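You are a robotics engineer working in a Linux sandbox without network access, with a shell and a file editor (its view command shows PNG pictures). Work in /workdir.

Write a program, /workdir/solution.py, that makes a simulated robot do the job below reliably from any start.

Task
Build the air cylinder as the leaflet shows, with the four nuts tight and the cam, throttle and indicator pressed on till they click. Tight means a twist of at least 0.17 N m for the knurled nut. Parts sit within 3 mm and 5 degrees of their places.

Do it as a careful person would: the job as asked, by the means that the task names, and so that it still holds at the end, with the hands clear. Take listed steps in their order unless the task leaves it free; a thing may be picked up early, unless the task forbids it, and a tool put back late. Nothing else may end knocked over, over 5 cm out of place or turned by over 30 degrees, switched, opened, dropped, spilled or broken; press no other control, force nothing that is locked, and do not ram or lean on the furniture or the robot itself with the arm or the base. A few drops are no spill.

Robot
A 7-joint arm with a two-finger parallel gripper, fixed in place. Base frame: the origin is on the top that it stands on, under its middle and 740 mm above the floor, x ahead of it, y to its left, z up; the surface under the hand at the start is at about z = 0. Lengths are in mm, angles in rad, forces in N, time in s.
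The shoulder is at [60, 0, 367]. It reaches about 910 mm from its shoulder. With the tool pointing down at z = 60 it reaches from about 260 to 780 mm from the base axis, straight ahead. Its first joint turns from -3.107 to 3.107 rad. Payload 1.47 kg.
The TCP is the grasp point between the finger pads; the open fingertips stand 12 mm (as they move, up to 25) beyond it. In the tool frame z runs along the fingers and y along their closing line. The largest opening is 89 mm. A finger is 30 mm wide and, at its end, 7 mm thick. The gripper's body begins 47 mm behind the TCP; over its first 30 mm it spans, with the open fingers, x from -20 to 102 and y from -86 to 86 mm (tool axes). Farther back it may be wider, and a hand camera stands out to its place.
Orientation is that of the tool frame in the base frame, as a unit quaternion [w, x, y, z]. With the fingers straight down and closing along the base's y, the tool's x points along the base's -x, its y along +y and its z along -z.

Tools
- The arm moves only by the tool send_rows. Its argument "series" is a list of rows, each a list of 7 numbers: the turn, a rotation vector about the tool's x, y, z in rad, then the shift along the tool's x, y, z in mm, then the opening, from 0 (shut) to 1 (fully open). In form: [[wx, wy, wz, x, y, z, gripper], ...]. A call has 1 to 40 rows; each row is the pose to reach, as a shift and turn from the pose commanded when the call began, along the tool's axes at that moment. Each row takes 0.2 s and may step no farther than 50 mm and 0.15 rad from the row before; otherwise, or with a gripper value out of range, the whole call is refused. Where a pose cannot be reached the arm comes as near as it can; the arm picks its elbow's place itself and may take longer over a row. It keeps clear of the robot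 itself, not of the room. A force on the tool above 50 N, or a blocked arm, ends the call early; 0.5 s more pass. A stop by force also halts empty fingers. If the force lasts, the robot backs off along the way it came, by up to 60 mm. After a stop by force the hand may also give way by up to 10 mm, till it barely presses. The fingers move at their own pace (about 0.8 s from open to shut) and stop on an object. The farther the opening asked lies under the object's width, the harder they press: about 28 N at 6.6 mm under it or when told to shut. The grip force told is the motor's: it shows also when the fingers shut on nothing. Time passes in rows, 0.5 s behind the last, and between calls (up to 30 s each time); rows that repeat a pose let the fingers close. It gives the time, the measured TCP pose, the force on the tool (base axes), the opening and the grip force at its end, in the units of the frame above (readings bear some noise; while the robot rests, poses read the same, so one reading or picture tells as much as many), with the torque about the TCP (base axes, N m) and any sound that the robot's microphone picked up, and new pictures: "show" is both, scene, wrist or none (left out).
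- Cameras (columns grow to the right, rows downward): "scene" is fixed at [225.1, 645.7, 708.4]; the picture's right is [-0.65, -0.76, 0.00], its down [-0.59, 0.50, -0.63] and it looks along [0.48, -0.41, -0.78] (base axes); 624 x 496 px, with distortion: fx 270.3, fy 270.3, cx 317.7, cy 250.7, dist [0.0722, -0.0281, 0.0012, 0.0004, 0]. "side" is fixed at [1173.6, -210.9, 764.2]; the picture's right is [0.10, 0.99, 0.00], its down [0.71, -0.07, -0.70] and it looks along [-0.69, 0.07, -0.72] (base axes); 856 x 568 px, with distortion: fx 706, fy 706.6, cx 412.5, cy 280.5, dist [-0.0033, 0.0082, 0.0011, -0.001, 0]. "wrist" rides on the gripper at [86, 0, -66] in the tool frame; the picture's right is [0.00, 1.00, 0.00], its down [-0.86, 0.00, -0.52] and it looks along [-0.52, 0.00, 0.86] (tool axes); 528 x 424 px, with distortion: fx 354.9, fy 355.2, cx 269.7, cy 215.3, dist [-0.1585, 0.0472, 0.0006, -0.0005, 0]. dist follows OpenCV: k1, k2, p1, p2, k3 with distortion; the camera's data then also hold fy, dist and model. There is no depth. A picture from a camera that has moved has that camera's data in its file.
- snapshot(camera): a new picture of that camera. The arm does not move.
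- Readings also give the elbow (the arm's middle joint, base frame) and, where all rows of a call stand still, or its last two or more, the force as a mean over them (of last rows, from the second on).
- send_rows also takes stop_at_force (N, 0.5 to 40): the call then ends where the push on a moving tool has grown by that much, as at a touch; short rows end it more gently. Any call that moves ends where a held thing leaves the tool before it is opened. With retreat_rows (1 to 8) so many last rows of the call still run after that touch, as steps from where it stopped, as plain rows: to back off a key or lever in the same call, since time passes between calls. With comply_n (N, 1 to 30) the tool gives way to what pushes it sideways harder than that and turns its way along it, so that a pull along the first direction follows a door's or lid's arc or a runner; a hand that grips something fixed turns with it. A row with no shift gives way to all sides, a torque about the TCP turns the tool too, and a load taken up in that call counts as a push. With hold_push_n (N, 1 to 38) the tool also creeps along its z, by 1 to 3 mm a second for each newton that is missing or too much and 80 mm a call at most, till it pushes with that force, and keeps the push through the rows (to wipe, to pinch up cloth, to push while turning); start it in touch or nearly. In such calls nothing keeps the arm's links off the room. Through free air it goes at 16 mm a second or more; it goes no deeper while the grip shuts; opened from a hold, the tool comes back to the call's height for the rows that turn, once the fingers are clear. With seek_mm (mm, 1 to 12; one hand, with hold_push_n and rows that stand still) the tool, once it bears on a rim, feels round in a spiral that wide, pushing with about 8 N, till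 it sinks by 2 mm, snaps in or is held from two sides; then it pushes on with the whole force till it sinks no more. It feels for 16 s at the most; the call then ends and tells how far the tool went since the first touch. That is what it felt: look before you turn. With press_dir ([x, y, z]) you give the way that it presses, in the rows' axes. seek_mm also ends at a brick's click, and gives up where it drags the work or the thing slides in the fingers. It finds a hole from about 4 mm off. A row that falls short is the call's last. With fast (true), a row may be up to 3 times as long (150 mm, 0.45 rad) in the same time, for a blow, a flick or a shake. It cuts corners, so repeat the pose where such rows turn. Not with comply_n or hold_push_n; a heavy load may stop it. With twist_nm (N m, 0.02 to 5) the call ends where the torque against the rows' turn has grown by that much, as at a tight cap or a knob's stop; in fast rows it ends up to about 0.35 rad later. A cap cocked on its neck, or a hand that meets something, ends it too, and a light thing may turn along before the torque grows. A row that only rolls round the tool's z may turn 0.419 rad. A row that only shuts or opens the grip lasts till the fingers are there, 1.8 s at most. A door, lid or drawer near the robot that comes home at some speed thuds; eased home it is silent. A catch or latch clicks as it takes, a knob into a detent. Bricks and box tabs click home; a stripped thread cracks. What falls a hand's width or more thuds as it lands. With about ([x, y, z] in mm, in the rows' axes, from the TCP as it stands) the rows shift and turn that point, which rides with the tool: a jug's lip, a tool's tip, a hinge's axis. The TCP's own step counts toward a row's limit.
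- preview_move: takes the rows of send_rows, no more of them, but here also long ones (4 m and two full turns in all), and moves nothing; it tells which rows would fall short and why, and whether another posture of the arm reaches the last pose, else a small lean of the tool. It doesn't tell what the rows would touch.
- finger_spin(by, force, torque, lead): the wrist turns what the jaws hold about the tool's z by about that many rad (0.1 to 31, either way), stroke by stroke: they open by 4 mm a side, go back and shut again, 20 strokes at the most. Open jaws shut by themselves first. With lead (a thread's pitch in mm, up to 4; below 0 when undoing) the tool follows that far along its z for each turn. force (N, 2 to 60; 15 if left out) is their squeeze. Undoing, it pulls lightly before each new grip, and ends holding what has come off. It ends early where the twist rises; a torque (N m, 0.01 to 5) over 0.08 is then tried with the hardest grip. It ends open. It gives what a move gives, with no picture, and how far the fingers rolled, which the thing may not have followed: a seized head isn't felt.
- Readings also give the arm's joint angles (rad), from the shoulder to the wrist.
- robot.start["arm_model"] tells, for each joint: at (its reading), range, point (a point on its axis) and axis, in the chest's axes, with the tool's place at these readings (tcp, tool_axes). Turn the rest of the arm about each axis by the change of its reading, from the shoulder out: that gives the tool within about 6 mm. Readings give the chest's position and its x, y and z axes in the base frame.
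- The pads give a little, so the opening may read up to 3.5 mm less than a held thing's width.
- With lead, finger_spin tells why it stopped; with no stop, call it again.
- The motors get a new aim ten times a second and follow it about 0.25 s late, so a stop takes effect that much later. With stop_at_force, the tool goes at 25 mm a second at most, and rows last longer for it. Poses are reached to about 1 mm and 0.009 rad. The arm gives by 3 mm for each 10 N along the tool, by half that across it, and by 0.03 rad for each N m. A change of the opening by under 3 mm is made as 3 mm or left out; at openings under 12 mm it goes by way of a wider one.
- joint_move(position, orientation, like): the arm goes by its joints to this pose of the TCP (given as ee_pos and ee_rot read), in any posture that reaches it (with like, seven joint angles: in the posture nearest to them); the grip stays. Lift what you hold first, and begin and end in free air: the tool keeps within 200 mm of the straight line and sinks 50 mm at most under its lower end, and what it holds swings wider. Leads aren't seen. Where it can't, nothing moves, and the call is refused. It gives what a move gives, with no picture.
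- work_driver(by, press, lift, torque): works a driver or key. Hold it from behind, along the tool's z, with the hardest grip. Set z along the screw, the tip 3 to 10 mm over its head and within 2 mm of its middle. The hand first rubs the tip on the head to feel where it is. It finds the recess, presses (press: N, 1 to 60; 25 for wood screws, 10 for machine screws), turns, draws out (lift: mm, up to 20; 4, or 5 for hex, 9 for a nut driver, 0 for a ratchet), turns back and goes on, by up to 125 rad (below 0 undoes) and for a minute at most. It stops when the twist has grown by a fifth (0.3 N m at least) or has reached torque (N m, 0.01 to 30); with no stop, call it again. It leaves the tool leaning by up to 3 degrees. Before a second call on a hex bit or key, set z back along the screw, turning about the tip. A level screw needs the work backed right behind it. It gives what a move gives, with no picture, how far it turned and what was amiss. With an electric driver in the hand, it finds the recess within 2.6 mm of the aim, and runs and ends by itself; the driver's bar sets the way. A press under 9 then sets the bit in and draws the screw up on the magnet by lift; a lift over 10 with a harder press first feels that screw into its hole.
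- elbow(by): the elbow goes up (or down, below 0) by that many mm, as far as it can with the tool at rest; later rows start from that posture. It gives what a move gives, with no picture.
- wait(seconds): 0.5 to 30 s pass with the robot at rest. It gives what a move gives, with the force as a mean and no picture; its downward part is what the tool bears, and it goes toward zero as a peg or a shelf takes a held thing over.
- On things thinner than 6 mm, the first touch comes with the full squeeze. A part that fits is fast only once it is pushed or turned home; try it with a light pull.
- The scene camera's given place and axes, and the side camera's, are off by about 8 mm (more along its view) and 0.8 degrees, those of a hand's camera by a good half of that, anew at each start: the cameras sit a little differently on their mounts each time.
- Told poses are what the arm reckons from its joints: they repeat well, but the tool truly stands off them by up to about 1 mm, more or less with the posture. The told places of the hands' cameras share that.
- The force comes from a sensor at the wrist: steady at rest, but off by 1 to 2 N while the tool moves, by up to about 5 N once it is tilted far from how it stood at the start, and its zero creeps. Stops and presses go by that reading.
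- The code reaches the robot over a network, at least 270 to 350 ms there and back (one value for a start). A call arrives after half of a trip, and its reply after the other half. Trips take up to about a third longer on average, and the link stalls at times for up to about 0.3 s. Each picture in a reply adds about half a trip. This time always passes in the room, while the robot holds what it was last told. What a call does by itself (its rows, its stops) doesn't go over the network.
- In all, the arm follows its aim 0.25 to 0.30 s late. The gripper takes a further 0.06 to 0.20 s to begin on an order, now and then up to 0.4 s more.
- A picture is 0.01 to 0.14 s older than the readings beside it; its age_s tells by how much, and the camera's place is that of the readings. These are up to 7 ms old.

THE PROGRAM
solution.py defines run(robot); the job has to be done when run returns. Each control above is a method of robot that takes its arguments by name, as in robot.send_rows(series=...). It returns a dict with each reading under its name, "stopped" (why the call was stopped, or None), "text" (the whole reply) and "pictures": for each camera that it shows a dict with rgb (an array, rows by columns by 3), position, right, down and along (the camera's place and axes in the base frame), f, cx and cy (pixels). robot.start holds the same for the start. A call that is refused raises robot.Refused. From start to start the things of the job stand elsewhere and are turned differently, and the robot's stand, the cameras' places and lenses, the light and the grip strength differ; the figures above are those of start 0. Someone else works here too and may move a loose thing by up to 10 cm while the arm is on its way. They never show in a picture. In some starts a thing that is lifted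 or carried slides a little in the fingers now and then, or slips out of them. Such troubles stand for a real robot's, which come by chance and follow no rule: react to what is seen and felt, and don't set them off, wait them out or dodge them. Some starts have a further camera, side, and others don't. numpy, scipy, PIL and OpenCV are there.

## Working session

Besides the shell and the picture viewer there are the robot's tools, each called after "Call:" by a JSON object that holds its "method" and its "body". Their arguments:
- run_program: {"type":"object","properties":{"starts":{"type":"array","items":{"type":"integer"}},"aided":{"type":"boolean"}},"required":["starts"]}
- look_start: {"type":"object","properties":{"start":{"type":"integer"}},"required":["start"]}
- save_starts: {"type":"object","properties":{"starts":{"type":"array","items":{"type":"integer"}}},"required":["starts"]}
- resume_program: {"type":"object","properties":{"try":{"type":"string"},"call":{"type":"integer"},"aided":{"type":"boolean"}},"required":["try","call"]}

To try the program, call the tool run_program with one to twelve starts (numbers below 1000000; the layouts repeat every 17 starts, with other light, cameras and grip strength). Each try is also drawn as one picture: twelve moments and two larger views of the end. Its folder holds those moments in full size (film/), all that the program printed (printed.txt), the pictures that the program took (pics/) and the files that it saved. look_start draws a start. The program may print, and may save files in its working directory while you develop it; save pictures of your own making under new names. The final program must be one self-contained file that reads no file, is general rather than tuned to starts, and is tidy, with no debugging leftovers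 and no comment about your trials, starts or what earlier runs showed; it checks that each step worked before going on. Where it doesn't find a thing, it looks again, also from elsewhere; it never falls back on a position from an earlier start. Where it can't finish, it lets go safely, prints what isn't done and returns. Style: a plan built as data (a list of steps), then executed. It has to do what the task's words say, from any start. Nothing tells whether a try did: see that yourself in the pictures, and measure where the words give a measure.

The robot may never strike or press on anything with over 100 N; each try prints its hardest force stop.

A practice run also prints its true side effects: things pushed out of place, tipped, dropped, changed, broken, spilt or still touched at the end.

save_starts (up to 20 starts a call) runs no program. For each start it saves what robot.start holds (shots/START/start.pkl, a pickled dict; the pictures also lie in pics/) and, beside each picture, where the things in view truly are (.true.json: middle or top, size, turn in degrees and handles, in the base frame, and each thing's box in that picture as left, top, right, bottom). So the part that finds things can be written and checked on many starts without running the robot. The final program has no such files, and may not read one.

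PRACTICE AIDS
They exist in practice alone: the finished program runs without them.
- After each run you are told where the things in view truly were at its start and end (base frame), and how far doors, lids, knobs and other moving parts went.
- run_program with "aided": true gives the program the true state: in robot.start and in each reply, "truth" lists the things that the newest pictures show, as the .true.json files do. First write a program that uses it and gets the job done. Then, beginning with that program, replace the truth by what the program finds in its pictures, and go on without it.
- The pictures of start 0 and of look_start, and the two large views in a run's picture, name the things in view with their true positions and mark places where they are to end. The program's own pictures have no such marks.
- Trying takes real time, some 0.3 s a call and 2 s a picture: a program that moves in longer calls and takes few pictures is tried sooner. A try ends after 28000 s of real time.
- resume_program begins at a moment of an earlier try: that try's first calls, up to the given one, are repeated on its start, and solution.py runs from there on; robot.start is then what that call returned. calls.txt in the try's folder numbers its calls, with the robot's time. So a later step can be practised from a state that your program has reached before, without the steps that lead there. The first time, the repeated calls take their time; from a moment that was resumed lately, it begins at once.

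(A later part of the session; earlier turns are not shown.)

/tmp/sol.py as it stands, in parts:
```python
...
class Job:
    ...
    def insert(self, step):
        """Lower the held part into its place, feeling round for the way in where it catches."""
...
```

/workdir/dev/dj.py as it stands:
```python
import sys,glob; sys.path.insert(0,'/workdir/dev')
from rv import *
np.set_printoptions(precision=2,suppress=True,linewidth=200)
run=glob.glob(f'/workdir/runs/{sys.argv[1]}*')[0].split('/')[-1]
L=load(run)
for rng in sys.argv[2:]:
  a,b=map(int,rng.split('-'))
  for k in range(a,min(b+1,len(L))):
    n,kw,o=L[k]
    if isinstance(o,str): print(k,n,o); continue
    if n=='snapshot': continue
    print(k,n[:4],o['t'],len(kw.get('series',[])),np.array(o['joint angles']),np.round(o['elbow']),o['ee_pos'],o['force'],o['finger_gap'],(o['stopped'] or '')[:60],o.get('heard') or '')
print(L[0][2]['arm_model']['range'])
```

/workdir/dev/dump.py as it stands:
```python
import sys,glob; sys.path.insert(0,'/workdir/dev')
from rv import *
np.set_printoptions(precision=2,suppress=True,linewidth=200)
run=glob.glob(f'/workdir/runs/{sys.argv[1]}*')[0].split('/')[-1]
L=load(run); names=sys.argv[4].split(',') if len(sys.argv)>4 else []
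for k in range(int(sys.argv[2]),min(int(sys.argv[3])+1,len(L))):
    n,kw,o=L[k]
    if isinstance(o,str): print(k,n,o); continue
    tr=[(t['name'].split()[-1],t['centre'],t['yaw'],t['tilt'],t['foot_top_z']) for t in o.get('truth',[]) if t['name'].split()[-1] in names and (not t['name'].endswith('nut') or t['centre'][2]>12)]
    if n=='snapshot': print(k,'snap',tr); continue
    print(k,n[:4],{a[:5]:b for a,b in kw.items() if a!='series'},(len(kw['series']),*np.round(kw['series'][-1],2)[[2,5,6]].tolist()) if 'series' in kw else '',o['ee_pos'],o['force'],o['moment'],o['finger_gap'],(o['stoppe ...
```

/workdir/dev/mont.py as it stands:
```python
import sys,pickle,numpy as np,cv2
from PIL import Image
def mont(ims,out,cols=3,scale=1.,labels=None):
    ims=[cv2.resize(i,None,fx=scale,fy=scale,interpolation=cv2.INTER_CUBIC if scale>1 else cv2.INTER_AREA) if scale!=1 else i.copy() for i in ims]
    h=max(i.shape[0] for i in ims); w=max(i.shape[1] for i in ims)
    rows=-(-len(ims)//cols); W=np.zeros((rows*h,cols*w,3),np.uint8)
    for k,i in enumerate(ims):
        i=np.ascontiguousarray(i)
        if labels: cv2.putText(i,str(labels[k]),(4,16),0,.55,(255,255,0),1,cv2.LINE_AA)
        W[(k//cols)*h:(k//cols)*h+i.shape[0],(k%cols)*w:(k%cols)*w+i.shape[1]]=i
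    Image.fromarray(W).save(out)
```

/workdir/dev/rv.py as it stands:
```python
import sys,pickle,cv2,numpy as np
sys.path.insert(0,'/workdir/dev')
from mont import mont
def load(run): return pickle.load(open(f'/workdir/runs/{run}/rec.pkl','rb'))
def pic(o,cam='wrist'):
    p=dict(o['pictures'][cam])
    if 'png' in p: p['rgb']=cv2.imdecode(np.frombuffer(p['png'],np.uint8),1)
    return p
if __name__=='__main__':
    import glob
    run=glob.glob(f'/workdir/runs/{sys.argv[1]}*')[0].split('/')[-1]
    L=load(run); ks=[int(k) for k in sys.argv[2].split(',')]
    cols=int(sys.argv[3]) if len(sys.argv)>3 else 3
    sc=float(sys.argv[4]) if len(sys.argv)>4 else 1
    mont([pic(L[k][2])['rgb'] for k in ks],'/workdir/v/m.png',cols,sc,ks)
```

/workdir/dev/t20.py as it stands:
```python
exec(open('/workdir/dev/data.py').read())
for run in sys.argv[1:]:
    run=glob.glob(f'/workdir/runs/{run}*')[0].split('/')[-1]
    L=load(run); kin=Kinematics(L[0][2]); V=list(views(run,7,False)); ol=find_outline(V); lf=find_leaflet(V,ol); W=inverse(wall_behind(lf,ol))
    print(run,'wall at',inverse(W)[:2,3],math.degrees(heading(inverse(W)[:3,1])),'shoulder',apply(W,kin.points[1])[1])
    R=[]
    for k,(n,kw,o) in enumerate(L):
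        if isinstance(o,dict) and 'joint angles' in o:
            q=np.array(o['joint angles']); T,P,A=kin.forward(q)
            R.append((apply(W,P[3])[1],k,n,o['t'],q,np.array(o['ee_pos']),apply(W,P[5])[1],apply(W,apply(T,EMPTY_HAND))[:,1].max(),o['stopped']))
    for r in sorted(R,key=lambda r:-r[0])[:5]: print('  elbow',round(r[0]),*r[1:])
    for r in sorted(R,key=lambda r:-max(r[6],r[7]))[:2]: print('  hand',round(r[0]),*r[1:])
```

View /workdir/v/m.png

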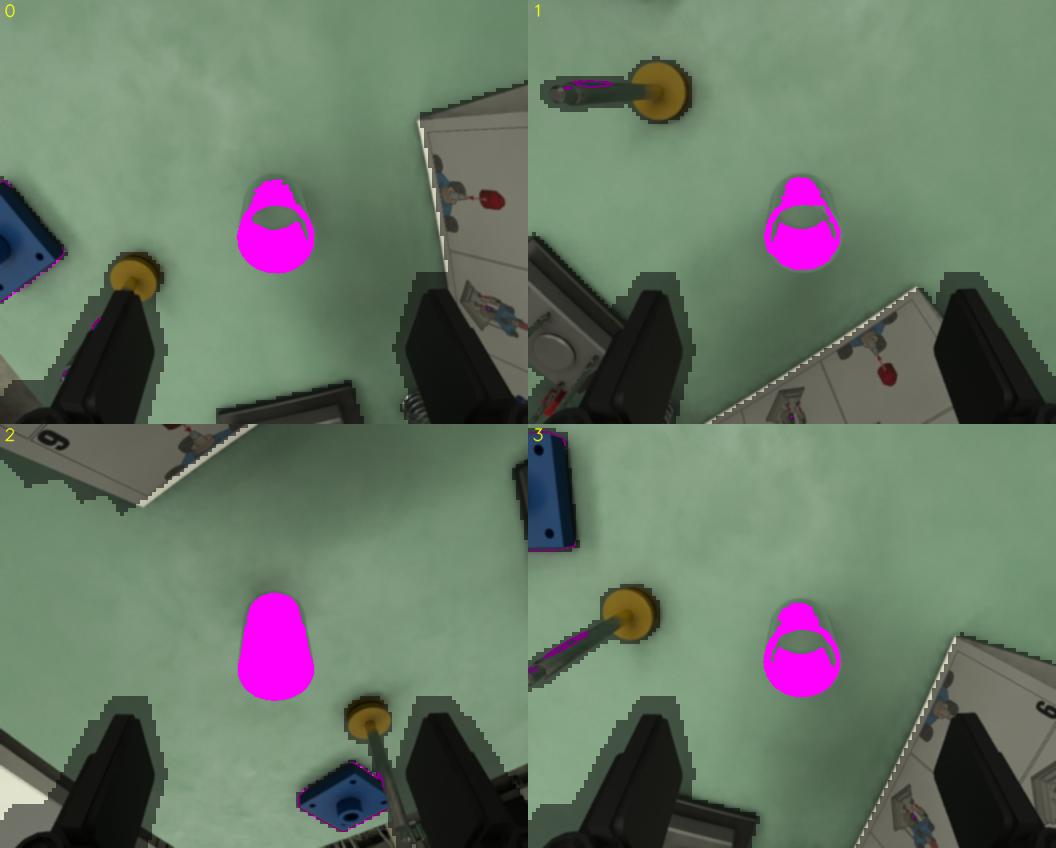

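```bash
cd /workdir && cut -c1-240 runs/021_start155/notes.txt | grep -v -E "stroke|seated|\] base|held" | awk '/DONE tighten/{f=1} f' | head -40; echo; cut -c1-240 runs/021_start157/notes.txt | grep -v -E "stroke|seated|\] base|held" | awk '/DONE press on: cam/{f=1} f' | head -40; echo;  cut -c1-240 runs/021_start165/notes.txt | grep -v -E "stroke" | awk '/DONE press on: cam/{f=1} f' | head -120
```

```text
[388 t=978 rt=1127 cpu=26] DONE tighten: nuts None
[388 t=978 rt=1130 cpu=28] move bush [824.58  -0.53  31.31   0.     0.79] [672.14  -0.53  31.31  -0.51   0.79] False
[390 t=984 rt=1132 cpu=29] spot bush [-0.47  0.58 -0.  ] 0.35 0.20833333333333334
[399 t=1005 rt=1147 cpu=31] examined bush [ 778.98 -419.53   12.  ] (np.float64(1.2746432006847572), np.float64(0.9320754716981132), 0.8851354579732875, 1) []
[405 t=1023 rt=1157 cpu=32] examined bush [ 778.91 -420.67   11.  ] (np.float64(0.5963640226737865), np.float64(0.4682080924855491), 0.5563118603764748, 1) []
[477 t=1189 rt=1265 cpu=42] TROUBLE the bush is nowhere to be seen
[481 t=1200 rt=1271 cpu=42] refind [(0.8, array([0.27, 0.02, 0.4 ])), (0.79, array([0.26, 0.01, 0.34]))]
[490 t=1223 rt=1286 cpu=44] examined bush [ 778.86 -419.78   12.  ] (np.float64(1.265454321261894), np.float64(0.9265536723163842), 0.8778012978910196, 1) []
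[496 t=1240 rt=1300 cpu=45] examined bush [ 770.9  -421.73   12.  ] (np.float64(0.5707400782021012), np.float64(0.4652908067542214), 0.4108985428957595, 1) []
[568 t=1412 rt=1416 cpu=57] TROUBLE the bush is nowhere to be seen
[572 t=1422 rt=1423 cpu=57] refind [(0.81, array([-0.07, -0.01,  0.59])), (0.81, array([-0.07, -0.  ,  0.59]))]
[581 t=1445 rt=1441 cpu=59] examined bush [ 779.07 -419.61   12.  ] (np.float64(1.2885510689871653), np.float64(0.9447619047619048), 0.8875783284505209, 1) []
[587 t=1463 rt=1455 cpu=61] examined bush [ 778.92 -420.41   11.  ] (np.float64(0.6000831744150528), np.float64(0.4780114722753346), 0.5441434042794364, 1) []
[659 t=1631 rt=1571 cpu=73] TROUBLE the bush is nowhere to be seen
[663 t=1642 rt=1578 cpu=73] refind [(0.81, array([-0.27, -0.2 ,  0.53])), (0.8, array([-0.17, -0.22,  0.22]))]
[672 t=1665 rt=1595 cpu=76] examined bush [ 779.12 -419.43   12.  ] (np.float64(1.2835174171622772), np.float64(0.9289719626168225), 0.9090909090909091, 1) []
[678 t=1683 rt=1608 cpu=77] examined bush [ 772.84 -419.9    12.  ] (np.float64(0.5527012345058466), np.float64(0.45588235294117646), 0.3936377631293403, 1) []
[750 t=1848 rt=1717 cpu=87] TROUBLE the bush is nowhere to be seen
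[754 t=1859 rt=1722 cpu=87] refind [(0.83, array([-0.18, -0.11,  0.41])), (0.82, array([-0.14, -0.12,  0.29]))]
[763 t=1883 rt=1735 cpu=89] examined bush [ 778.99 -419.34   12.  ] (np.float64(1.2848772386924145), np.float64(0.935969868173258), 0.8978147410383128, 1) []
[769 t=1901 rt=1745 cpu=90] examined bush [ 778.6  -419.21   11.  ] (np.float64(0.6076124526220934), np.float64(0.47338403041825095), 0.568456844407685, 1) []
[841 t=2067 rt=1837 cpu=99] TROUBLE the bush is nowhere to be seen
[841 t=2067 rt=1837 cpu=99] DONE set in: bush the bush is nowhere to be seen

[476 t=1178 rt=1322 cpu=31] DONE press on: cam None
[476 t=1178 rt=1322 cpu=31] move throttle [201.34  -0.3   31.98   1.71  -0.52] [374.08  -0.61  66.91  -1.15   1.05] True
[478 t=1184 rt=1326 cpu=31] spot throttle [ 0.93  0.13 -0.  ] 0.66 0.895665152356985
[481 t=1193 rt=1331 cpu=32] spot throttle [ 0.18 -0.04 -0.  ] 0.62 0.8515551214980208
[482 t=1196 rt=1332 cpu=32] H [-15.     0.    35.42] [-14.19  -0.    35.25] 16.8
[490 t=1215 rt=1348 cpu=32] probe [-21.81 -61.72  35.18] [ 0.5  1.4 -0.7]
[496 t=1238 rt=1362 cpu=32] touch 1.7413601349978762 [0.5 1.2 0.3]
[497 t=1242 rt=1368 cpu=32] pressed 0.5413601349978734 [0.1 1.4 0.9] 1
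[502 t=1248 rt=1374 cpu=33] DONE press on: throttle None
[503 t=1254 rt=1376 cpu=33] TROUBLE the arm did not get there: it fell short
[505 t=1256 rt=1378 cpu=33] TROUBLE the arm did not get there: it fell short
[507 t=1259 rt=1379 cpu=33] TROUBLE the arm did not get there: it fell short
[509 t=1261 rt=1380 cpu=33] TROUBLE the arm did not get there: it fell short
[511 t=1263 rt=1382 cpu=33] TROUBLE the arm did not get there: it fell short
[511 t=1263 rt=1382 cpu=33] DONE press on: indicator the arm did not get there: it fell short
[516 t=1299 rt=1451 cpu=86] TROUBLE the arm did not get there: it fell short
[518 t=1302 rt=1453 cpu=86] TROUBLE the arm did not get there: it fell short
[520 t=1304 rt=1454 cpu=86] TROUBLE the arm did not get there: it fell short
[522 t=1306 rt=1455 cpu=86] TROUBLE the arm did not get there: it fell short
[524 t=1309 rt=1456 cpu=86] TROUBLE the arm did not get there: it fell short
[524 t=1309 rt=1456 cpu=86] DONE stand back: cylinder the arm did not get there: it fell short

[473 t=1198 rt=1349 cpu=29] DONE press on: cam None
[473 t=1198 rt=1350 cpu=30] move throttle [448.12  -0.05  26.75  -1.49   0.  ] [443.51  -0.06  26.75  -0.5    0.  ] False
[475 t=1202 rt=1353 cpu=30] spot throttle [-0.88  0.2  -0.  ] 0.61 0.8526280771789754
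[478 t=1212 rt=1358 cpu=30] spot throttle [-0.29  0.28 -0.  ] 0.39 0.7007230915237518
[479 t=1214 rt=1359 cpu=30] H [-27.88   0.    18.17] [-28.   -0.   18.2] 16.8
[482 t=1217 rt=1361 cpu=30] held Fit(x=array([-0.07,  0.04,  0.17,  0.01]), match=0.6440197245279948, count=75) Fit(x=array([-0.02,  0.05,  0.13,  0.01]), match=0.6514286295572916, count=75)
[487 t=1227 rt=1368 cpu=31] move throttle [455.59  -0.08  28.15   2.66   1.05] [314.03  -0.42  78.41  -2.54  -0.52] True
[489 t=1234 rt=1372 cpu=31] spot throttle [ 2.19  2.96 -0.  ] 0.69 0.8501975251144911
[492 t=1244 rt=1379 cpu=31] spot throttle [-0.08  0.32 -0.  ] 0.41 0.7131516747526461
[493 t=1246 rt=1380 cpu=31] H [ 3.71  0.   45.92] [ 3.73  0.   45.66] 16.8
[496 t=1249 rt=1383 cpu=31] held Fit(x=array([-0.57, -0.01,  0.57,  0.01]), match=0.5302051622040418, count=98) Fit(x=array([-0.12, -0.08,  2.05, -0.02]), match=0.5435673035297197, count=97)
[500 t=1265 rt=1396 cpu=31] held Fit(x=array([-0.54, -0.27, -0.63,  0.01]), match=0.41682854477240117, count=98) Fit(x=array([-0.03, -0.18, -1.23,  0.07]), match=0.5520119114925987, count=95)
[500 t=1265 rt=1396 cpu=31] base Fit(x=array([-0.36, -0.3 ,  0.  ]), match=0.7885744351867243, count=282)
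[502 t=1270 rt=1400 cpu=31] probe [-21.89 -61.62  34.97] [1.  0.1 0.6]
[505 t=1274 rt=1405 cpu=31] base Fit(x=array([ 0.25,  0.06, -0.  ]), match=0.716717261150791, count=239)
[505 t=1274 rt=1405 cpu=31] seated throttle Fit(x=array([-0.2 ,  0.08,  0.03]), match=0.5595626831054688, count=89)
[507 t=1288 rt=1413 cpu=31] touch 0.9413601349978791 [0.6 0.  2. ]
[508 t=1291 rt=1417 cpu=32] pressed -0.15863986500212945 [ 0.8 -0.2  1. ] 1
[511 t=1294 rt=1420 cpu=32] base Fit(x=array([-0.53, -0.89,  0.  ]), match=0.5344160574453848, count=108)
[511 t=1294 rt=1420 cpu=32] seated throttle Fit(x=array([0., 0., 0.]), match=0.0, count=0)
[513 t=1297 rt=1422 cpu=32] base Fit(x=array([ 0.44,  1.21, -0.  ]), match=0.6752307755606515, count=224)
[513 t=1297 rt=1422 cpu=32] seated throttle Fit(x=array([-0.48, -0.36, -0.35]), match=0.7931034482758621, count=87)
[513 t=1297 rt=1422 cpu=32] DONE press on: throttle None
[515 t=1302 rt=1424 cpu=32] move indicator [389.29   0.32  28.6   -2.8    1.05] [319.58  -0.56  77.56  -2.41  -0.52] True
[517 t=1308 rt=1428 cpu=32] spot indicator [-0.37  0.69 -0.  ] 0.48 0.8832800579636023
[520 t=1317 rt=1433 cpu=32] spot indicator [-0.53  0.38 -0.  ] 0.37 0.7579893654778962
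[521 t=1320 rt=1434 cpu=32] H [ 2.82  0.   45.66] [ 2.44  0.   45.42] 16.0
[524 t=1322 rt=1437 cpu=32] held Fit(x=array([0.18, 0.16, 0.12, 0.01]), match=0.3283001708984375, count=100) Fit(x=array([ 0.15, -0.22,  4.15,  0.03]), match=0.5658699182363657, count=104)
[527 t=1333 rt=1446 cpu=32] held Fit(x=array([ 0.18,  0.08, -0.28, -0.01]), match=0.4547684308394645, count=103) Fit(x=array([ 0.06,  0.04,  0.37, -0.04]), match=0.4683753819141573, count=103)
[527 t=1333 rt=1446 cpu=33] base Fit(x=array([0.27, 0.2 , 0.  ]), match=0.7120388939267113, count=210)
[529 t=1336 rt=1448 cpu=33] probe [ 21.7  -62.61  46.35] [0.3 0.1 1.7]
[530 t=1338 rt=1451 cpu=33] push [ 21.61 -62.02  46.3 ] [ 0.8 -0.2  0.8]
[531 t=1341 rt=1456 cpu=33] seek [ 24.58 -62.19  46.22] [0.8 0.1 0.7] stopped in row 5: the arm was blocked (forearm on something outside); the commanded pose is now the measured one
[534 t=1344 rt=1459 cpu=33] held Fit(x=array([ 0.02,  0.43, -0.46,  0.  ]), match=0.5082878699669471, count=104) Fit(x=array([-0.01,  0.38, -0.68,  0.02]), match=0.538832528250558, count=105)
[534 t=1344 rt=1459 cpu=33] base Fit(x=array([0.03, 0.03, 0.  ]), match=0.7801137906368648, count=214)
[536 t=1347 rt=1462 cpu=33] probe [ 23.   -61.78  46.15] [1.  0.3 1.5]
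[537 t=1349 rt=1464 cpu=33] push [ 22.57 -61.55  46.2 ] [1.2 0.2 0.6]
[538 t=1351 rt=1467 cpu=33] seek [ 22.19 -60.55  46.  ] [1.  0.1 0.6] stopped in row 5: the arm was blocked (forearm on something outside); the commanded pose is now the measured one
[541 t=1354 rt=1470 cpu=33] held Fit(x=array([-0.18, -0.2 , -0.81, -0.  ]), match=0.46598030970646787, count=104) Fit(x=array([-0.01, -0.18, -1.22,  0.02]), match=0.5263751047962116, count=106)
[541 t=1354 rt=1470 cpu=33] base Fit(x=array([-0.12,  0.13,  0.  ]), match=0.6854934334195276, count=213)
[543 t=1358 rt=1473 cpu=33] probe [ 25.1  -62.34  45.93] [0.2 0.6 3.2]
[544 t=1359 rt=1475 cpu=33] push [ 23.43 -61.99  45.94] [1.  0.1 0.5]
[545 t=1361 rt=1478 cpu=33] seek [ 21.69 -60.88  46.29] [ 0.9 -0.1  0.5] stopped in row 4: the arm was blocked (forearm on something outside); the commanded pose is now the measured one
[546 t=1362 rt=1480 cpu=33] TROUBLE the indicator does not go in
[553 t=1382 rt=1495 cpu=33] refind [(0.81, array([-0.18,  0.44,  1.  ])), (0.8, array([-0.05,  0.24,  0.67]))]
[553 t=1382 rt=1495 cpu=33] base Fit(x=array([ 0.13, -0.6 , -0.  ]), match=0.7878074645996094, count=200)
[553 t=1382 rt=1495 cpu=33] move indicator [388.24   0.32  28.6   -2.76   1.05] [319.77  -0.56  77.56  -2.41  -0.52] True
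[555 t=1388 rt=1501 cpu=34] spot indicator [-0.1   1.49 -0.  ] 0.48 0.8863496460449368
[558 t=1398 rt=1506 cpu=34] spot indicator [ 0.15  0.37 -0.  ] 0.38 0.7370070185662843
[559 t=1400 rt=1508 cpu=34] H [ 2.74  0.   44.63] [ 2.44 -0.   45.42] 15.6
[562 t=1403 rt=1512 cpu=34] held Fit(x=array([-0.22, -0.05,  0.18, -0.01]), match=0.40048317957406093, count=99) Fit(x=array([ 0.23, -0.07,  3.36,  0.06]), match=0.6223915463402158, count=105)
[565 t=1414 rt=1523 cpu=34] held Fit(x=array([-0.26, -0.07, -0.3 , -0.01]), match=0.5315695457088138, count=103) Fit(x=array([ 0.05, -0.04,  0.56, -0.07]), match=0.6302549743652344, count=100)
[565 t=1414 rt=1523 cpu=34] base Fit(x=array([-0.  ,  0.08,  0.  ]), match=0.7815404047160388, count=219)
[566 t=1418 rt=1525 cpu=34] probe [ 30.11 -63.66  60.92] [1.4 0.8 0.4]
[567 t=1420 rt=1527 cpu=34] push [ 36.19 -65.86  54.47] [ 1.  -0.3  0.5]
[568 t=1422 rt=1528 cpu=34] seek [ 43.73 -67.64  50.36] [1.3 0.2 0.6] stopped in row 3: the arm was blocked (forearm on something outside); the commanded pose is now the measured one
[571 t=1425 rt=1531 cpu=34] held Fit(x=array([-0.19,  0.04, -0.28, -0.01]), match=0.5275267813969584, count=103) Fit(x=array([ 0.06,  0.07,  0.53, -0.07]), match=0.583852220289778, count=101)
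[571 t=1425 rt=1531 cpu=34] base Fit(x=array([-0.08,  0.3 , -0.  ]), match=0.7300967713862515, count=209)
[572 t=1427 rt=1533 cpu=34] probe [ 39.37 -66.15  52.82] [1.1 0.  0.6]
[573 t=1431 rt=1535 cpu=34] push [ 42.69 -65.96  49.11] [0.9 0.  0.5]
[574 t=1433 rt=1537 cpu=34] seek [ 52.41 -67.24  44.53] [1.  0.1 0.4] stopped in row 4: the arm was blocked (forearm on something outside); the commanded pose is now the measured one
[577 t=1438 rt=1541 cpu=34] held Fit(x=array([-0.25,  0.02, -0.23, -0.01]), match=0.5281770743575751, count=102) Fit(x=array([ 0.08, -0.01,  0.51, -0.06]), match=0.6410586668713258, count=101)
[577 t=1438 rt=1541 cpu=34] base Fit(x=array([-0.28,  0.04,  0.  ]), match=0.7075782847181659, count=214)
[578 t=1440 rt=1542 cpu=34] probe [ 39.4  -64.21  50.67] [1.2 0.3 0.9]
[579 t=1442 rt=1544 cpu=34] push [ 42.41 -65.    47.48] [1.2 0.1 0.4]
[580 t=1444 rt=1545 cpu=34] seek [ 50.19 -66.28  43.92] [1.2 0.3 0.4] stopped in row 3: the arm was blocked (forearm on something outside); the commanded pose is now the measured one
[581 t=1445 rt=1546 cpu=34] TROUBLE the indicator does not go in
[588 t=1466 rt=1560 cpu=35] refind [(0.79, array([ 0.35, -0.07,  0.81])), (0.78, array([0.25, 0.08, 1.04]))]
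[588 t=1466 rt=1560 cpu=35] base Fit(x=array([ 0.04, -0.52, -0.  ]), match=0.7512475768131996, count=201)
[588 t=1466 rt=1561 cpu=35] move indicator [389.28   0.32  28.6   -2.79   1.05] [319.6   -0.56  77.56  -2.41  -0.52] True
[590 t=1472 rt=1565 cpu=35] spot indicator [ 0.79  0.1  -0.  ] 0.47 0.910038026775017
[593 t=1482 rt=1571 cpu=35] spot indicator [-0.46  0.06 -0.  ] 0.37 0.7249422916285083
[594 t=1484 rt=1572 cpu=35] H [ 2.55  0.   45.92] [ 2.44 -0.   45.42] 15.6
[597 t=1487 rt=1575 cpu=36] held Fit(x=array([-0.03,  0.21,  0.13,  0.01]), match=0.3457845687866211, count=100) Fit(x=array([ 0.04, -0.19,  4.17,  0.02]), match=0.5470382388275449, count=101)
[600 t=1498 rt=1583 cpu=36] held Fit(x=array([ 0.34,  0.39, -0.39, -0.01]), match=0.5270088420194738, count=102) Fit(x=array([ 0.04,  0.25,  0.31, -0.04]), match=0.5143629335889629, count=102)
[600 t=1498 rt=1583 cpu=36] base Fit(x=array([-0.05,  0.26,  0.  ]), match=0.733433356651893, count=208)
[602 t=1501 rt=1586 cpu=36] probe [ 21.42 -62.18  46.28] [1.3 0.1 0.5]
[603 t=1503 rt=1588 cpu=36] push [ 21.64 -62.21  46.28] [1.3 0.3 0.6]
[604 t=1514 rt=1605 cpu=36] seek [ 32.12 -61.92  30.89] [1.2 1.5 4.2] stopped in row 5: the arm was blocked (forearm on something outside); the commanded pose is now the measured one
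[607 t=1518 rt=1610 cpu=36] held Fit(x=array([-0.  , -0.25, -0.39,  0.  ]), match=0.4175148010253906, count=102) Fit(x=array([ 0.  , -0.2 , -0.74,  0.02]), match=0.42010723965839275, count=103)
[607 t=1518 rt=1610 cpu=36] base Fit(x=array([ 0.29, -0.17, -0.  ]), match=0.7649425688244048, count=210)
[609 t=1521 rt=1613 cpu=36] probe [ 21.89 -61.69  43.46] [ 1.3 -0.1  0.7]
[610 t=1523 rt=1615 cpu=36] push [ 21.83 -61.81  43.46] [0.9 0.2 1.5]
[611 t=1527 rt=1621 cpu=36] seek [ 25.79 -63.11  33.53] [-3.2 -0.7  4.1] stopped in row 5: the arm was blocked (forearm on something outside); the commanded pose is now the measured one
[614 t=1530 rt=1625 cpu=36] base Fit(x=array([-0.4 ,  0.07,  0.  ]), match=0.7133848770805027, count=184)
[614 t=1530 rt=1625 cpu=36] seated indicator Fit(x=array([-0.03, -0.66, -0.05]), match=0.28575040983117145, count=92)
[616 t=1538 rt=1629 cpu=36] base Fit(x=array([ 0.82,  0.27, -0.  ]), match=0.7902010404146634, count=39)
[616 t=1538 rt=1629 cpu=36] seated indicator Fit(x=array([ 0.06, -0.2 , -0.06]), match=0.1757479021626134, count=93)
[618 t=1542 rt=1632 cpu=37] base Fit(x=array([ 0.9 , -0.35, -0.  ]), match=0.5285889104748449, count=141)
[618 t=1542 rt=1632 cpu=37] seated indicator Fit(x=array([-0.1 , -0.12,  0.23]), match=0.3549511830012004, count=96)
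[620 t=1546 rt=1635 cpu=37] base Fit(x=array([-0.12,  0.16,  0.  ]), match=0.7217872928332731, count=173)
[620 t=1546 rt=1635 cpu=37] seated indicator Fit(x=array([0.41, 0.18, 0.35]), match=0.14185279928227906, count=93)
[620 t=1546 rt=1635 cpu=37] TROUBLE the indicator is not in its place
[624 t=1553 rt=1639 cpu=37] refind [(0.81, array([-0.57,  0.77,  0.75])), (0.81, array([-0.73,  0.94,  1.08]))]
[624 t=1553 rt=1639 cpu=37] base Fit(x=array([-0.04, -0.52, -0.  ]), match=0.781700668334961, count=200)
[626 t=1556 rt=1641 cpu=37] base Fit(x=array([ 0.19,  0.08, -0.  ]), match=0.8448275862068966, count=58)
[626 t=1556 rt=1641 cpu=37] seated indicator Fit(x=array([-0.12, -0.9 ,  0.02]), match=0.25888033116117437, count=94)
[626 t=1556 rt=1641 cpu=37] seated indicator Fit(x=array([-0.25,  0.37,  3.05]), match=0.2250321643187268, count=101)
[626 t=1556 rt=1641 cpu=37] seated indicator Fit(x=array([ 0.44, -0.19,  5.28]), match=0.17302263845311533, count=101)
[628 t=1559 rt=1643 cpu=37] base Fit(x=array([ 0.73, -0.31, -0.  ]), match=0.616857014730305, count=167)
[628 t=1559 rt=1643 cpu=37] seated indicator Fit(x=array([-0.29, -0.51,  0.24]), match=0.35436248779296875, count=96)
[628 t=1559 rt=1643 cpu=37] seated indicator Fit(x=array([ 0.35, -0.09,  3.32]), match=0.44843704917214133, count=110)
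[628 t=1559 rt=1643 cpu=37] seated indicator Fit(x=array([0.64, 0.12, 5.46]), match=0.4209206321022727, count=110)
[630 t=1564 rt=1647 cpu=38] base Fit(x=array([-0.22,  0.09,  0.  ]), match=0.7401329648178235, count=226)
[630 t=1564 rt=1647 cpu=38] seated indicator Fit(x=array([-0.44,  0.  , -0.02]), match=0.1518506896629762, count=89)
[630 t=1564 rt=1647 cpu=38] seated indicator Fit(x=array([-0.03, -0.46,  1.36]), match=0.26807407304352404, count=102)
[630 t=1564 rt=1647 cpu=38] seated indicator Fit(x=array([-0.25,  0.05,  6.45]), match=0.2646365072212967, count=102)
[637 t=1574 rt=1656 cpu=40] examined indicator [ 257.91 -216.37    8.  ] (np.float64(0.8562773117652306), np.float64(0.782051282051282), 0.34845205942789714, 1) []
[643 t=1590 rt=1667 cpu=42] examined indicator [ 258.07 -217.58    8.  ] (np.float64(0.849420384464101), np.float64(0.7794871794871795), 0.3398664099538428, 1) [(array([ 259.75, -214.16,    8.  ]), 1.5707963267948966, (np.float64(1.00652803
[645 t=1598 rt=1670 cpu=42] TROUBLE there is no way to take the indicator
[649 t=1602 rt=1674 cpu=42] refind [(0.79, array([-0.8 ,  0.88,  0.94])), (0.77, array([-0.74,  0.77,  0.68]))]
[649 t=1602 rt=1674 cpu=42] base Fit(x=array([ 0.08, -0.64, -0.  ]), match=0.7599150085449219, count=200)
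[649 t=1602 rt=1674 cpu=42] TROUBLE there is no way to take the indicator
[649 t=1602 rt=1674 cpu=42] DONE press on: indicator there is no way to take the indicator
[660 t=1625 rt=1686 cpu=43] base Fit(x=array([ 0.82, -0.17,  0.  ]), match=0.5947897774832589, count=245)
[660 t=1625 rt=1686 cpu=43] seated cap Fit(x=array([ 0.35, -1.1 , -0.72]), match=0.8525565818504051, count=135)
[660 t=1625 rt=1686 cpu=43] base Fit(x=array([ 0.03, -0.06,  0.  ]), match=0.5862098206865026, count=235)
[660 t=1625 rt=1686 cpu=43] seated nut Fit(x=array([ 0.33, -0.24, -0.81]), match=0.8676054445031571, count=73)
[660 t=1625 rt=1686 cpu=43] base Fit(x=array([-0.03,  0.01,  0.  ]), match=0.5842510125575922, count=234)
[660 t=1625 rt=1686 cpu=43] seated nut Fit(x=array([ 0.01, -0.26, -0.29]), match=0.7671232876712328, count=73)
```

```bash
cd /workdir && python dev/dj.py 021_start165 515-546 | cut -c1-230; python dev/t20.py 021_start165 | cut -c1-250; python dev/dump.py 021_start165 517 535 indicator | grep snap;  python dev/rv.py 021_start165 517,520,524,527,534,562 3 0.9
```

```text
515 join 1302.2 0 [-0.    0.14  0.    1.66  0.    1.34 -0.  ] [153.  -0. 650.] [579.9, 0.2, 399.9] [0.9, 0.1, 0.6] 88.7  
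516 send 1307.7 22 [ 0.54  0.82 -0.12  1.49 -0.14  1.87  2.92] [278. 122. 529.] [430.0, 121.9, 171.3] [0.5, 0.1, 0.3] 88.7  
518 send 1310.2 2 [ 0.54  0.82 -0.12  1.49 -0.14  1.87  2.92] [278. 122. 529.] [430.1, 122.0, 171.3] [0.9, 0.0, 0.6] 31.6  
519 send 1317.1 30 [ 0.55  1.13 -0.12  1.38 -0.12  1.66  2.93] [309. 144. 444.] [428.6, 123.8, 28.3] [0.7, 0.2, 0.6] 31.6  
521 send 1319.7 2 [ 0.55  1.13 -0.12  1.38 -0.12  1.66  2.93] [309. 144. 444.] [428.5, 123.8, 28.4] [0.7, 0.2, 0.8] 16.0  
522 send 1321.1 3 [ 0.53  1.11 -0.1   1.39 -0.14  1.67  2.94] [309. 140. 450.] [428.7, 124.1, 36.4] [0.7, 0.1, 0.5] 16.0  
523 send 1322.4 2 [ 0.54  1.07 -0.1   1.42 -0.14  1.68  2.95] [305. 140. 462.] [428.4, 123.8, 50.8] [0.8, 0.2, 0.7] 16.0  
525 send 1328.4 23 [ 0.14 -0.56 -1.1   3.06  0.07  0.11  1.95] [-67. -66. 628.] [327.1, -168.3, 175.1] [0.9, 0.3, 0.4] 16.0  
526 send 1332.7 17 [ 0.97 -0.63 -1.94  3.    0.18 -0.3   1.68] [  -5. -182.  593.] [326.9, -169.1, 94.9] [1.0, 0.2, 0.6] 16.0  
528 send 1334.8 3 [ 1.02 -0.65 -1.99  2.99  0.18 -0.32  1.66] [  -2. -191.  587.] [327.1, -169.5, 88.9] [1.0, 0.3, 0.6] 16.0  
529 send 1336.3 8 [ 1.03 -0.66 -2.    2.99  0.19 -0.33  1.65] [  -1. -193.  585.] [326.9, -169.0, 87.1] [0.3, 0.1, 1.7] 16.0 stopped in row 3: the force on the tool changed by as much a 
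530 send 1337.8 11 [ 1.03 -0.66 -2.    2.99  0.19 -0.33  1.65] [  -2. -194.  584.] [327.4, -169.1, 87.0] [0.8, -0.2, 0.8] 16.0 stopped in row 3: the force on the tool changed by as much a 
531 send 1340.9 5 [ 1.03 -0.67 -2.01  2.99  0.18 -0.35  1.63] [  -1. -195.  584.] [326.1, -171.2, 86.9] [0.8, 0.1, 0.7] 16.0 stopped in row 5: the arm was blocked (forearm on something  
532 send 1342.4 3 [ 0.94 -0.62 -1.92  3.01  0.18 -0.3   1.67] [  -8. -178.  595.] [326.0, -170.9, 98.5] [0.9, 0.0, 0.6] 16.0  
533 send 1343.7 2 [ 0.96 -0.63 -1.93  3.    0.2  -0.3   1.68] [  -6. -182.  593.] [327.0, -169.4, 96.1] [1.1, -0.2, 0.5] 16.0  
535 send 1345.7 3 [ 1.02 -0.66 -1.98  2.99  0.2  -0.33  1.65] [  -2. -192.  586.] [327.8, -170.0, 89.0] [0.9, 0.1, 0.5] 16.0  
536 send 1347.3 8 [ 1.03 -0.67 -2.    2.98  0.2  -0.34  1.64] [  -1. -194.  584.] [327.3, -170.8, 86.9] [1.0, 0.3, 1.5] 16.0 stopped in row 3: the force on the tool changed by as much a 
537 send 1348.8 11 [ 1.03 -0.67 -2.    2.98  0.2  -0.33  1.64] [  -1. -194.  584.] [327.6, -170.6, 86.9] [1.2, 0.2, 0.6] 16.0 stopped in row 3: the force on the tool changed by as much a 
538 send 1351.3 5 [ 1.03 -0.67 -2.    2.98  0.2  -0.33  1.63] [  -1. -195.  584.] [328.7, -170.7, 86.7] [1.0, 0.1, 0.6] 16.0 stopped in row 5: the arm was blocked (forearm on something  
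539 send 1352.8 3 [ 0.95 -0.62 -1.91  3.    0.2  -0.28  1.67] [  -7. -179.  595.] [328.9, -170.0, 98.7] [1.0, 0.0, 0.5] 16.0  
540 send 1354.0 2 [ 0.96 -0.63 -1.93  3.    0.21 -0.3   1.66] [  -7. -183.  593.] [327.8, -170.0, 95.9] [0.9, 0.0, 0.6] 16.0  
542 send 1356.2 3 [ 1.01 -0.66 -1.98  2.99  0.21 -0.33  1.64] [  -3. -192.  585.] [327.1, -169.8, 88.8] [1.1, -0.3, 0.7] 16.0  
543 send 1357.7 8 [ 1.03 -0.67 -2.    2.98  0.21 -0.34  1.63] [  -2. -194.  584.] [326.2, -172.1, 86.7] [0.2, 0.6, 3.2] 16.0 stopped in row 3: the force on the tool changed by as much a 
544 send 1359.1 11 [ 1.03 -0.67 -2.    2.98  0.22 -0.34  1.63] [  -1. -195.  584.] [327.1, -170.9, 86.7] [1.0, 0.1, 0.5] 16.0 stopped in row 3: the force on the tool changed by as much a 
545 send 1360.7 5 [ 1.03 -0.67 -2.    2.98  0.21 -0.33  1.62] [  -1. -195.  584.] [328.7, -169.9, 87.0] [0.9, -0.1, 0.5] 16.0 stopped in row 4: the arm was blocked (forearm on something  
546 send 1362.1 3 [ 0.95 -0.62 -1.91  3.    0.21 -0.28  1.65] [  -8. -179.  595.] [328.1, -169.7, 98.0] [1.1, -0.3, 0.5] 16.0  
[[-3.05433, 3.05433], [-2.02458, 2.05949], [-3.05433, 3.05433], [-0.05236, 3.15905], [-3.05433, 3.05433], [-1.65806, 3.10669], [-3.05433, 3.05433]]
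021_start165 wall at [ 166.37 -504.13] -135.42129683845494 shoulder -278.0776886851715
  elbow -97 568 send_rows 1422.1 [ 0.95 -0.64 -2.    2.99  0.14 -0.32  1.65] [ 316.5 -186.1   90.5] -267.89248848779937 -149.42464643855084 stopped in row 3: the arm was blocked (forearm on something outside); the commanded pose is now the measured o
  elbow -97 574 send_rows 1433.1 [ 1.   -0.65 -2.05  2.98  0.15 -0.36  1.62] [ 314.6 -193.4   84.9] -267.35440670256224 -147.67491013822956 stopped in row 4: the arm was blocked (forearm on something outside); the commanded pose is now the measured o
  elbow -97 580 send_rows 1444.0 [ 1.01 -0.65 -2.04  2.98  0.16 -0.35  1.62] [ 316.4 -191.6   84.3] -269.3529323878192 -149.7610087820427 stopped in row 3: the arm was blocked (forearm on something outside); the commanded pose is now the measured one
  elbow -97 572 send_rows 1427.0 [ 0.95 -0.64 -1.98  3.    0.14 -0.33  1.66] [ 319.4 -182.6   92.8] -270.25141471699266 -152.15849373180447 stopped in row 3: the arm was blocked (forearm on something outside); the commanded pose is now the measured o
  elbow -97 564 send_rows 1414.3 [ 0.89 -0.63 -1.92  3.01  0.12 -0.28  1.68] [ 324.8 -175.2  101.6] -270.74265912415467 -154.8765687461931 stopped in row 16: the arm was blocked (forearm on something outside); the commanded pose is now the measured o
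  hand -97 574 send_rows 1433.1 [ 1.   -0.65 -2.05  2.98  0.15 -0.36  1.62] [ 314.6 -193.4   84.9] -267.35440670256224 -147.67491013822956 stopped in row 4: the arm was blocked (forearm on something outside); the commanded pose is now the measured on
  hand -106 575 send_rows 1434.6 [ 0.9  -0.59 -1.94  3.    0.15 -0.3   1.66] [ 314.2 -193.2   98.1] -265.37973526663677 -147.97247555296283 None
517 snap [('indicator', [412.0, 111.0, 8.0], 39.0, 90, [0.0, 16.0])]
520 snap [('indicator', [412.0, 111.0, 8.0], 39.0, 90, [0.0, 16.0])]
524 snap [('indicator', [412.0, 111.0, 30.0], 141.0, 90, [22.0, 39.0])]
527 snap [('indicator', [348.0, -165.0, 74.0], -170.0, 2, [54.0, 95.0])]
534 snap [('indicator', [348.0, -165.0, 76.0], -171.0, 1, [55.0, 97.0])]
```

View /workdir/v/m.png

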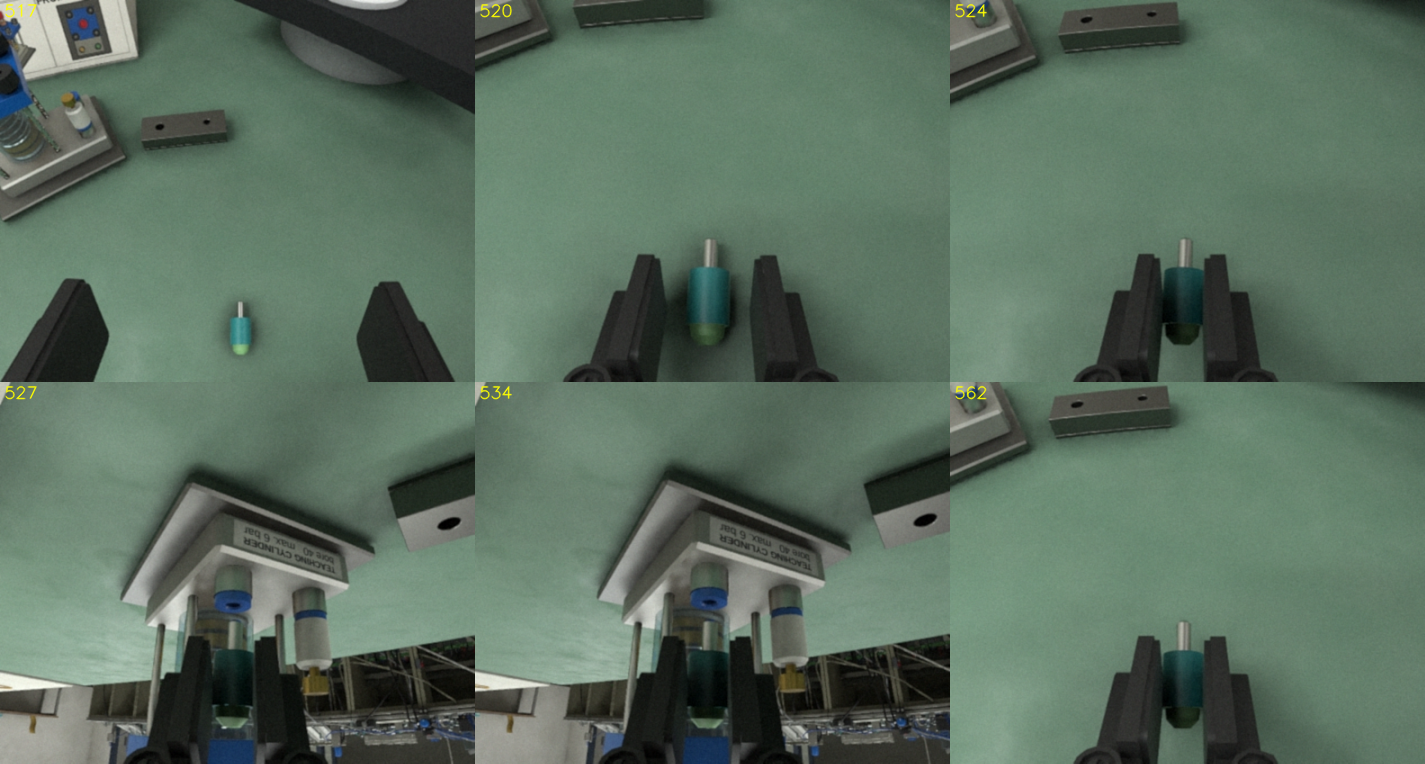

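```bash
cd /workdir && python dev/dj.py 021_start157 476-524 | cut -c1-250; python - <<'EOF'
import sys; sys.path.insert(0,'dev')
from rv import *
L=load('021_start157')
for k in (503,504,505): print(k,L[k][2]['text'][:900]); print(np.round(L[k][1]['series'],2)[[0,-1]],len(L[k][1]['series']))
EOF
python dev/rv.py 021_start155 390,395,397,399,403,405 3 0.9
```

```text
477 send 1183.7 17 [ 0.2  -0.57 -0.04  3.07 -0.65  0.94 -0.77] [-52. -25. 642.] [252.1, -58.5, 174.2] [0.5, 1.3, -0.5] 88.7  
479 send 1186.2 2 [ 0.2  -0.57 -0.04  3.07 -0.65  0.94 -0.77] [-52. -25. 642.] [252.2, -58.5, 174.1] [0.5, 1.3, -0.4] 33.1  
480 send 1193.2 30 [ 0.04  0.32 -0.04  2.86 -1.51  0.51  0.08] [202.   4. 629.] [253.3, -57.5, 31.6] [0.5, 1.4, -0.4] 33.1  
482 send 1195.5 2 [ 0.04  0.32 -0.04  2.86 -1.51  0.5   0.07] [202.   3. 629.] [252.2, -58.0, 31.8] [0.2, 1.4, -0.1] 16.8  
483 send 1196.9 3 [ 0.04  0.27 -0.04  2.88 -1.46  0.51  0.02] [189.   3. 635.] [252.6, -57.8, 40.1] [0.4, 1.4, -0.7] 16.8  
484 send 1198.3 2 [ 0.03  0.18 -0.03  2.92 -1.38  0.52 -0.07] [165.   2. 646.] [252.4, -57.8, 54.2] [0.5, 1.4, -0.8] 16.8  
486 send 1205.8 30 [-0.41  0.79  0.49  2.28  1.72 -1.4  -0.09] [290. -72. 541.] [366.1, -214.6, 172.2] [1.2, 1.2, -1.1] 16.8  
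487 send 1210.5 19 [-0.28  1.03  0.34  2.16  1.64 -1.33  0.06] [331. -58. 475.] [366.5, -214.6, 86.0] [0.3, 1.4, -0.6] 16.8  
489 send 1212.6 3 [-0.27  1.05  0.33  2.15  1.64 -1.33  0.07] [333. -58. 469.] [366.7, -215.0, 79.3] [0.3, 1.4, -0.7] 16.8  
490 send 1215.1 8 [-0.26  1.09  0.32  2.13  1.62 -1.32  0.08] [338. -57. 457.] [366.3, -215.0, 66.0] [0.5, 1.4, -0.7] 16.8  
491 send 1216.8 2 [-0.26  1.09  0.32  2.13  1.62 -1.32  0.08] [338. -57. 457.] [366.3, -215.1, 66.1] [0.5, 1.4, -0.5] 28.7  
492 send 1219.5 9 [-0.33  0.78  0.41  2.27  1.74 -1.34 -0.09] [294. -57. 542.] [366.8, -214.7, 166.1] [0.6, 0.9, -0.3] 28.7  
494 send 1225.9 21 [-1.55  0.72  1.26  2.    2.33 -1.06 -2.58] [ 114. -205.  576.] [364.2, -237.7, 205.6] [0.0, 1.7, -0.3] 0.0  
495 send 1234.8 40 [-1.44  0.82  1.09  2.06  2.18 -0.91 -2.46] [ 136. -222.  550.] [363.6, -237.4, 126.2] [0.5, 1.2, -0.2] 0.0  
496 send 1238.2 14 [-1.41  0.84  1.05  2.07  2.13 -0.87 -2.43] [ 143. -226.  542.] [363.0, -238.1, 106.2] [0.5, 1.2, 0.3] 0.0 stopped in row 12: the force on the tool changed by as much  
497 send 1241.8 22 [-1.41  0.85  1.04  2.06  2.13 -0.87 -2.43] [ 144. -227.  541.] [363.6, -238.0, 105.0] [0.1, 1.4, 0.9] 0.0 stopped in row 14: the force on the tool changed by as much  snap
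498 send 1242.9 1 [-1.42  0.83  1.05  2.08  2.13 -0.86 -2.44] [ 140. -225.  544.] [362.2, -237.9, 106.1] [0.5, 1.0, -0.2] 0.0  
499 send 1245.0 6 [-1.53  0.76  1.2   2.05  2.26 -0.98 -2.53] [ 118. -213.  567.] [361.8, -237.6, 170.2] [0.7, 1.2, -0.5] 0.0  
501 send 1248.4 4 [-1.85  0.78  1.52  2.21  2.17 -0.9  -2.86] [  53. -214.  573.] [363.9, -237.9, 204.4] [0.6, 1.2, -0.4] 88.7  
503 send 1253.8 16 [-0.15  0.86  0.38  0.65  2.85 -1.67 -3.06] [314. -19. 522.] [572.6, -21.1, 381.8] [0.6, 1.0, -0.5] 88.7  
504 send 1255.1 2 [-0.15  0.86  0.38  0.65  2.85 -1.67 -3.06] [314. -19. 522.] [572.5, -21.6, 381.5] [0.7, 1.0, -0.6] 88.7  
505 send 1256.2 2 [-0.15  0.85  0.39  0.65  2.85 -1.67 -3.06] [313. -19. 523.] [571.4, -21.9, 384.2] [0.3, 1.0, -0.3] 88.7  
506 send 1257.5 2 [-0.15  0.85  0.38  0.65  2.85 -1.67 -3.06] [313. -19. 522.] [571.5, -21.9, 384.3] [0.8, 1.0, -0.6] 88.7  
507 send 1258.6 2 [-0.16  0.82  0.39  0.69  2.86 -1.65 -3.05] [308. -20. 530.] [570.7, -21.1, 387.5] [1.0, 0.9, -0.6] 88.7  
508 send 1259.9 2 [-0.16  0.83  0.39  0.69  2.86 -1.65 -3.05] [308. -20. 530.] [570.7, -21.1, 387.4] [1.0, 1.0, -0.5] 88.7  
509 send 1261.0 2 [-0.16  0.82  0.39  0.69  2.85 -1.66 -3.06] [308. -21. 531.] [569.4, -21.9, 390.4] [0.8, 1.0, -0.5] 88.7  
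510 send 1262.3 2 [-0.16  0.82  0.39  0.69  2.85 -1.66 -3.06] [308. -21. 531.] [569.4, -22.0, 390.4] [0.9, 1.1, -0.5] 88.7  
511 send 1263.4 2 [-0.16  0.83  0.39  0.67  2.85 -1.67 -3.06] [308. -20. 530.] [568.8, -20.9, 393.5] [0.7, 1.1, -0.4] 88.7  
512 send 1264.7 2 [-0.16  0.83  0.39  0.67  2.85 -1.67 -3.06] [308. -20. 530.] [568.8, -21.1, 393.4] [0.8, 1.1, -0.4] 88.7  
513 send 1265.7 2 [-0.17  0.79  0.39  0.72  2.86 -1.64 -3.05] [302. -21. 539.] [567.3, -21.1, 396.5] [0.6, 1.3, -1.0] 88.7  
514 send 1267.0 2 [-0.17  0.79  0.39  0.72  2.86 -1.64 -3.05] [302. -21. 539.] [567.4, -21.0, 397.0] [0.9, 1.2, -0.3] 88.7  
515 send 1268.1 2 [-0.17  0.8   0.39  0.7   2.85 -1.66 -3.05] [304. -21. 537.] [567.4, -20.9, 399.5] [0.7, 1.0, 0.0] 88.7  
516 send 1299.2 2 [-0.17  0.79  0.4   0.7   2.85 -1.66 -3.05] [303. -20. 538.] [565.6, -20.9, 402.7] [0.8, 1.4, -0.4] 88.7  
517 send 1300.6 2 [-0.17  0.79  0.4   0.7   2.85 -1.66 -3.05] [303. -20. 538.] [565.6, -21.1, 402.8] [0.8, 1.3, -0.3] 88.7  
518 send 1301.7 2 [-0.18  0.77  0.4   0.72  2.86 -1.65 -3.05] [299. -22. 543.] [564.2, -21.0, 405.9] [0.7, 1.2, -0.2] 88.7  
519 send 1303.0 2 [-0.18  0.77  0.4   0.72  2.86 -1.65 -3.05] [299. -22. 543.] [564.1, -21.2, 405.9] [0.6, 1.2, -0.4] 88.7  
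520 send 1304.1 2 [-0.17  0.78  0.4   0.69  2.86 -1.67 -3.05] [301. -21. 540.] [564.1, -21.2, 408.6] [0.8, 1.2, -0.7] 88.7  
521 send 1305.4 2 [-0.17  0.78  0.4   0.69  2.86 -1.67 -3.05] [301. -21. 540.] [564.1, -21.2, 408.6] [0.6, 1.1, -0.6] 88.7  
522 send 1306.4 2 [-0.17  0.77  0.4   0.71  2.86 -1.66 -3.05] [298. -21. 544.] [562.8, -20.5, 412.5] [0.5, 1.4, -0.2] 88.7  
523 send 1307.7 2 [-0.17  0.77  0.4   0.71  2.86 -1.66 -3.05] [298. -21. 544.] [563.0, -20.4, 412.1] [0.7, 1.2, -0.4] 88.7  
524 send 1308.8 2 [-0.18  0.75  0.41  0.73  2.86 -1.65 -3.05] [295. -22. 548.] [561.5, -21.2, 415.2] [0.7, 1.2, -0.4] 88.7  
[[-3.05433, 3.05433], [-2.02458, 2.05949], [-3.05433, 3.05433], [-0.05236, 3.15905], [-3.05433, 3.05433], [-1.65806, 3.10669], [-3.05433, 3.05433]]
503 t: 1253.8
ee_pos: [572.6, -21.1, 381.8]
ee_rot: [0.0, 1.0, -0.002, 0.001]
force: [0.6, 1.0, -0.5]
moment: [-0.17, 0.08, -0.01]
finger_gap: 88.7
grasp_force: 0.1
joint angles: [-0.152, 0.859, 0.382, 0.649, 2.854, -1.665, -3.061]
elbow: [313.9, -19.1, 521.9]
out of reach, approached as far as the arm can: row 16 (row 16: joint 6, 7 at its end (1 is at the shoulder); short by 30.0 mm and 0.0 rad)
joints allow a turn about the tool's z of: [6.109, 0.0]
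chest position: [-0.0, 0.0, 367.0]
chest axes: [[1.0, 0.0, 0.0], [0.0, 1.0, 0.0], [0.0, 0.0, 1.0]]
[[ 0.0000e+00 -9.0000e-02  0.0000e+00  2.5680e+01  1.5700e+01 -9.9200e+00
   1.0000e+00]
 [ 1.0000e-02 -2.0000e-01 -7.0000e-02  2.3369e+02 -2.5171e+02 -1.5123e+02
   1.0000e+00]] 16
504 t: 1255.1
ee_pos: [572.5, -21.6, 381.5]
ee_rot: [0.0, 1.0, -0.002, 0.0]
force: [0.7, 1.0, -0.6]
mean force: [0.74, 1.06, -0.54]
moment: [-0.16, 0.09, 0.0]
finger_gap: 88.7
grasp_force: 0.1
joint angles: [-0.154, 0.859, 0.384, 0.651, 2.854, -1.665, -3.06]
elbow: [313.9, -19.1, 521.9]
joints allow a turn about the tool's z of: [6.109, 0.0]
chest position: [-0.0, 0.0, 367.0]
chest axes: [[1.0, 0.0, 0.0], [0.0, 1.0, 0.0], [0.0, 0.0, 1.0]]
[[0. 0. 0. 0. 0. 0. 1.]
 [0. 0. 0. 0. 0. 0. 1.]] 2
505 t: 1256.2
ee_pos: [571.4, -21.9, 384.2]
ee_rot: [0.0, 1.0, -0.002, 0.0]
force: [0.3, 1.0, -0.3]
moment: [-0.17, 0.03, 0.0]
finger_gap: 88.7
grasp_force: 0.0
joint angles: [-0.155, 0.853, 0.386, 0.651, 2.854, -1.67, -3.061]
elbow: [313.0, -19.0, 523.0]
out of reach, approached as far as the arm can: row 1 (row 1: joint 6, 7 at its end (1 is at the shoulder); short by 7.0 mm and 0.0 rad)
joints allow a turn about the tool's z of: [6.109, 0.0]
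chest position: [-0.0, 0.0, 367.0]
chest axes: [[1.0, 0.0, 0.0], [0.0, 1.0, 0.0], [0.0, 0.0, 1.0]]
[[ 0.e+00  0.e+00  0.e+00  1.e-02 -0.e+00 -1.e+01  1.e+00]
 [ 0.e+00  0.e+00  0.e+00  3.e-02 -0.e+00 -2.e+01  1.e+00]] 2
```

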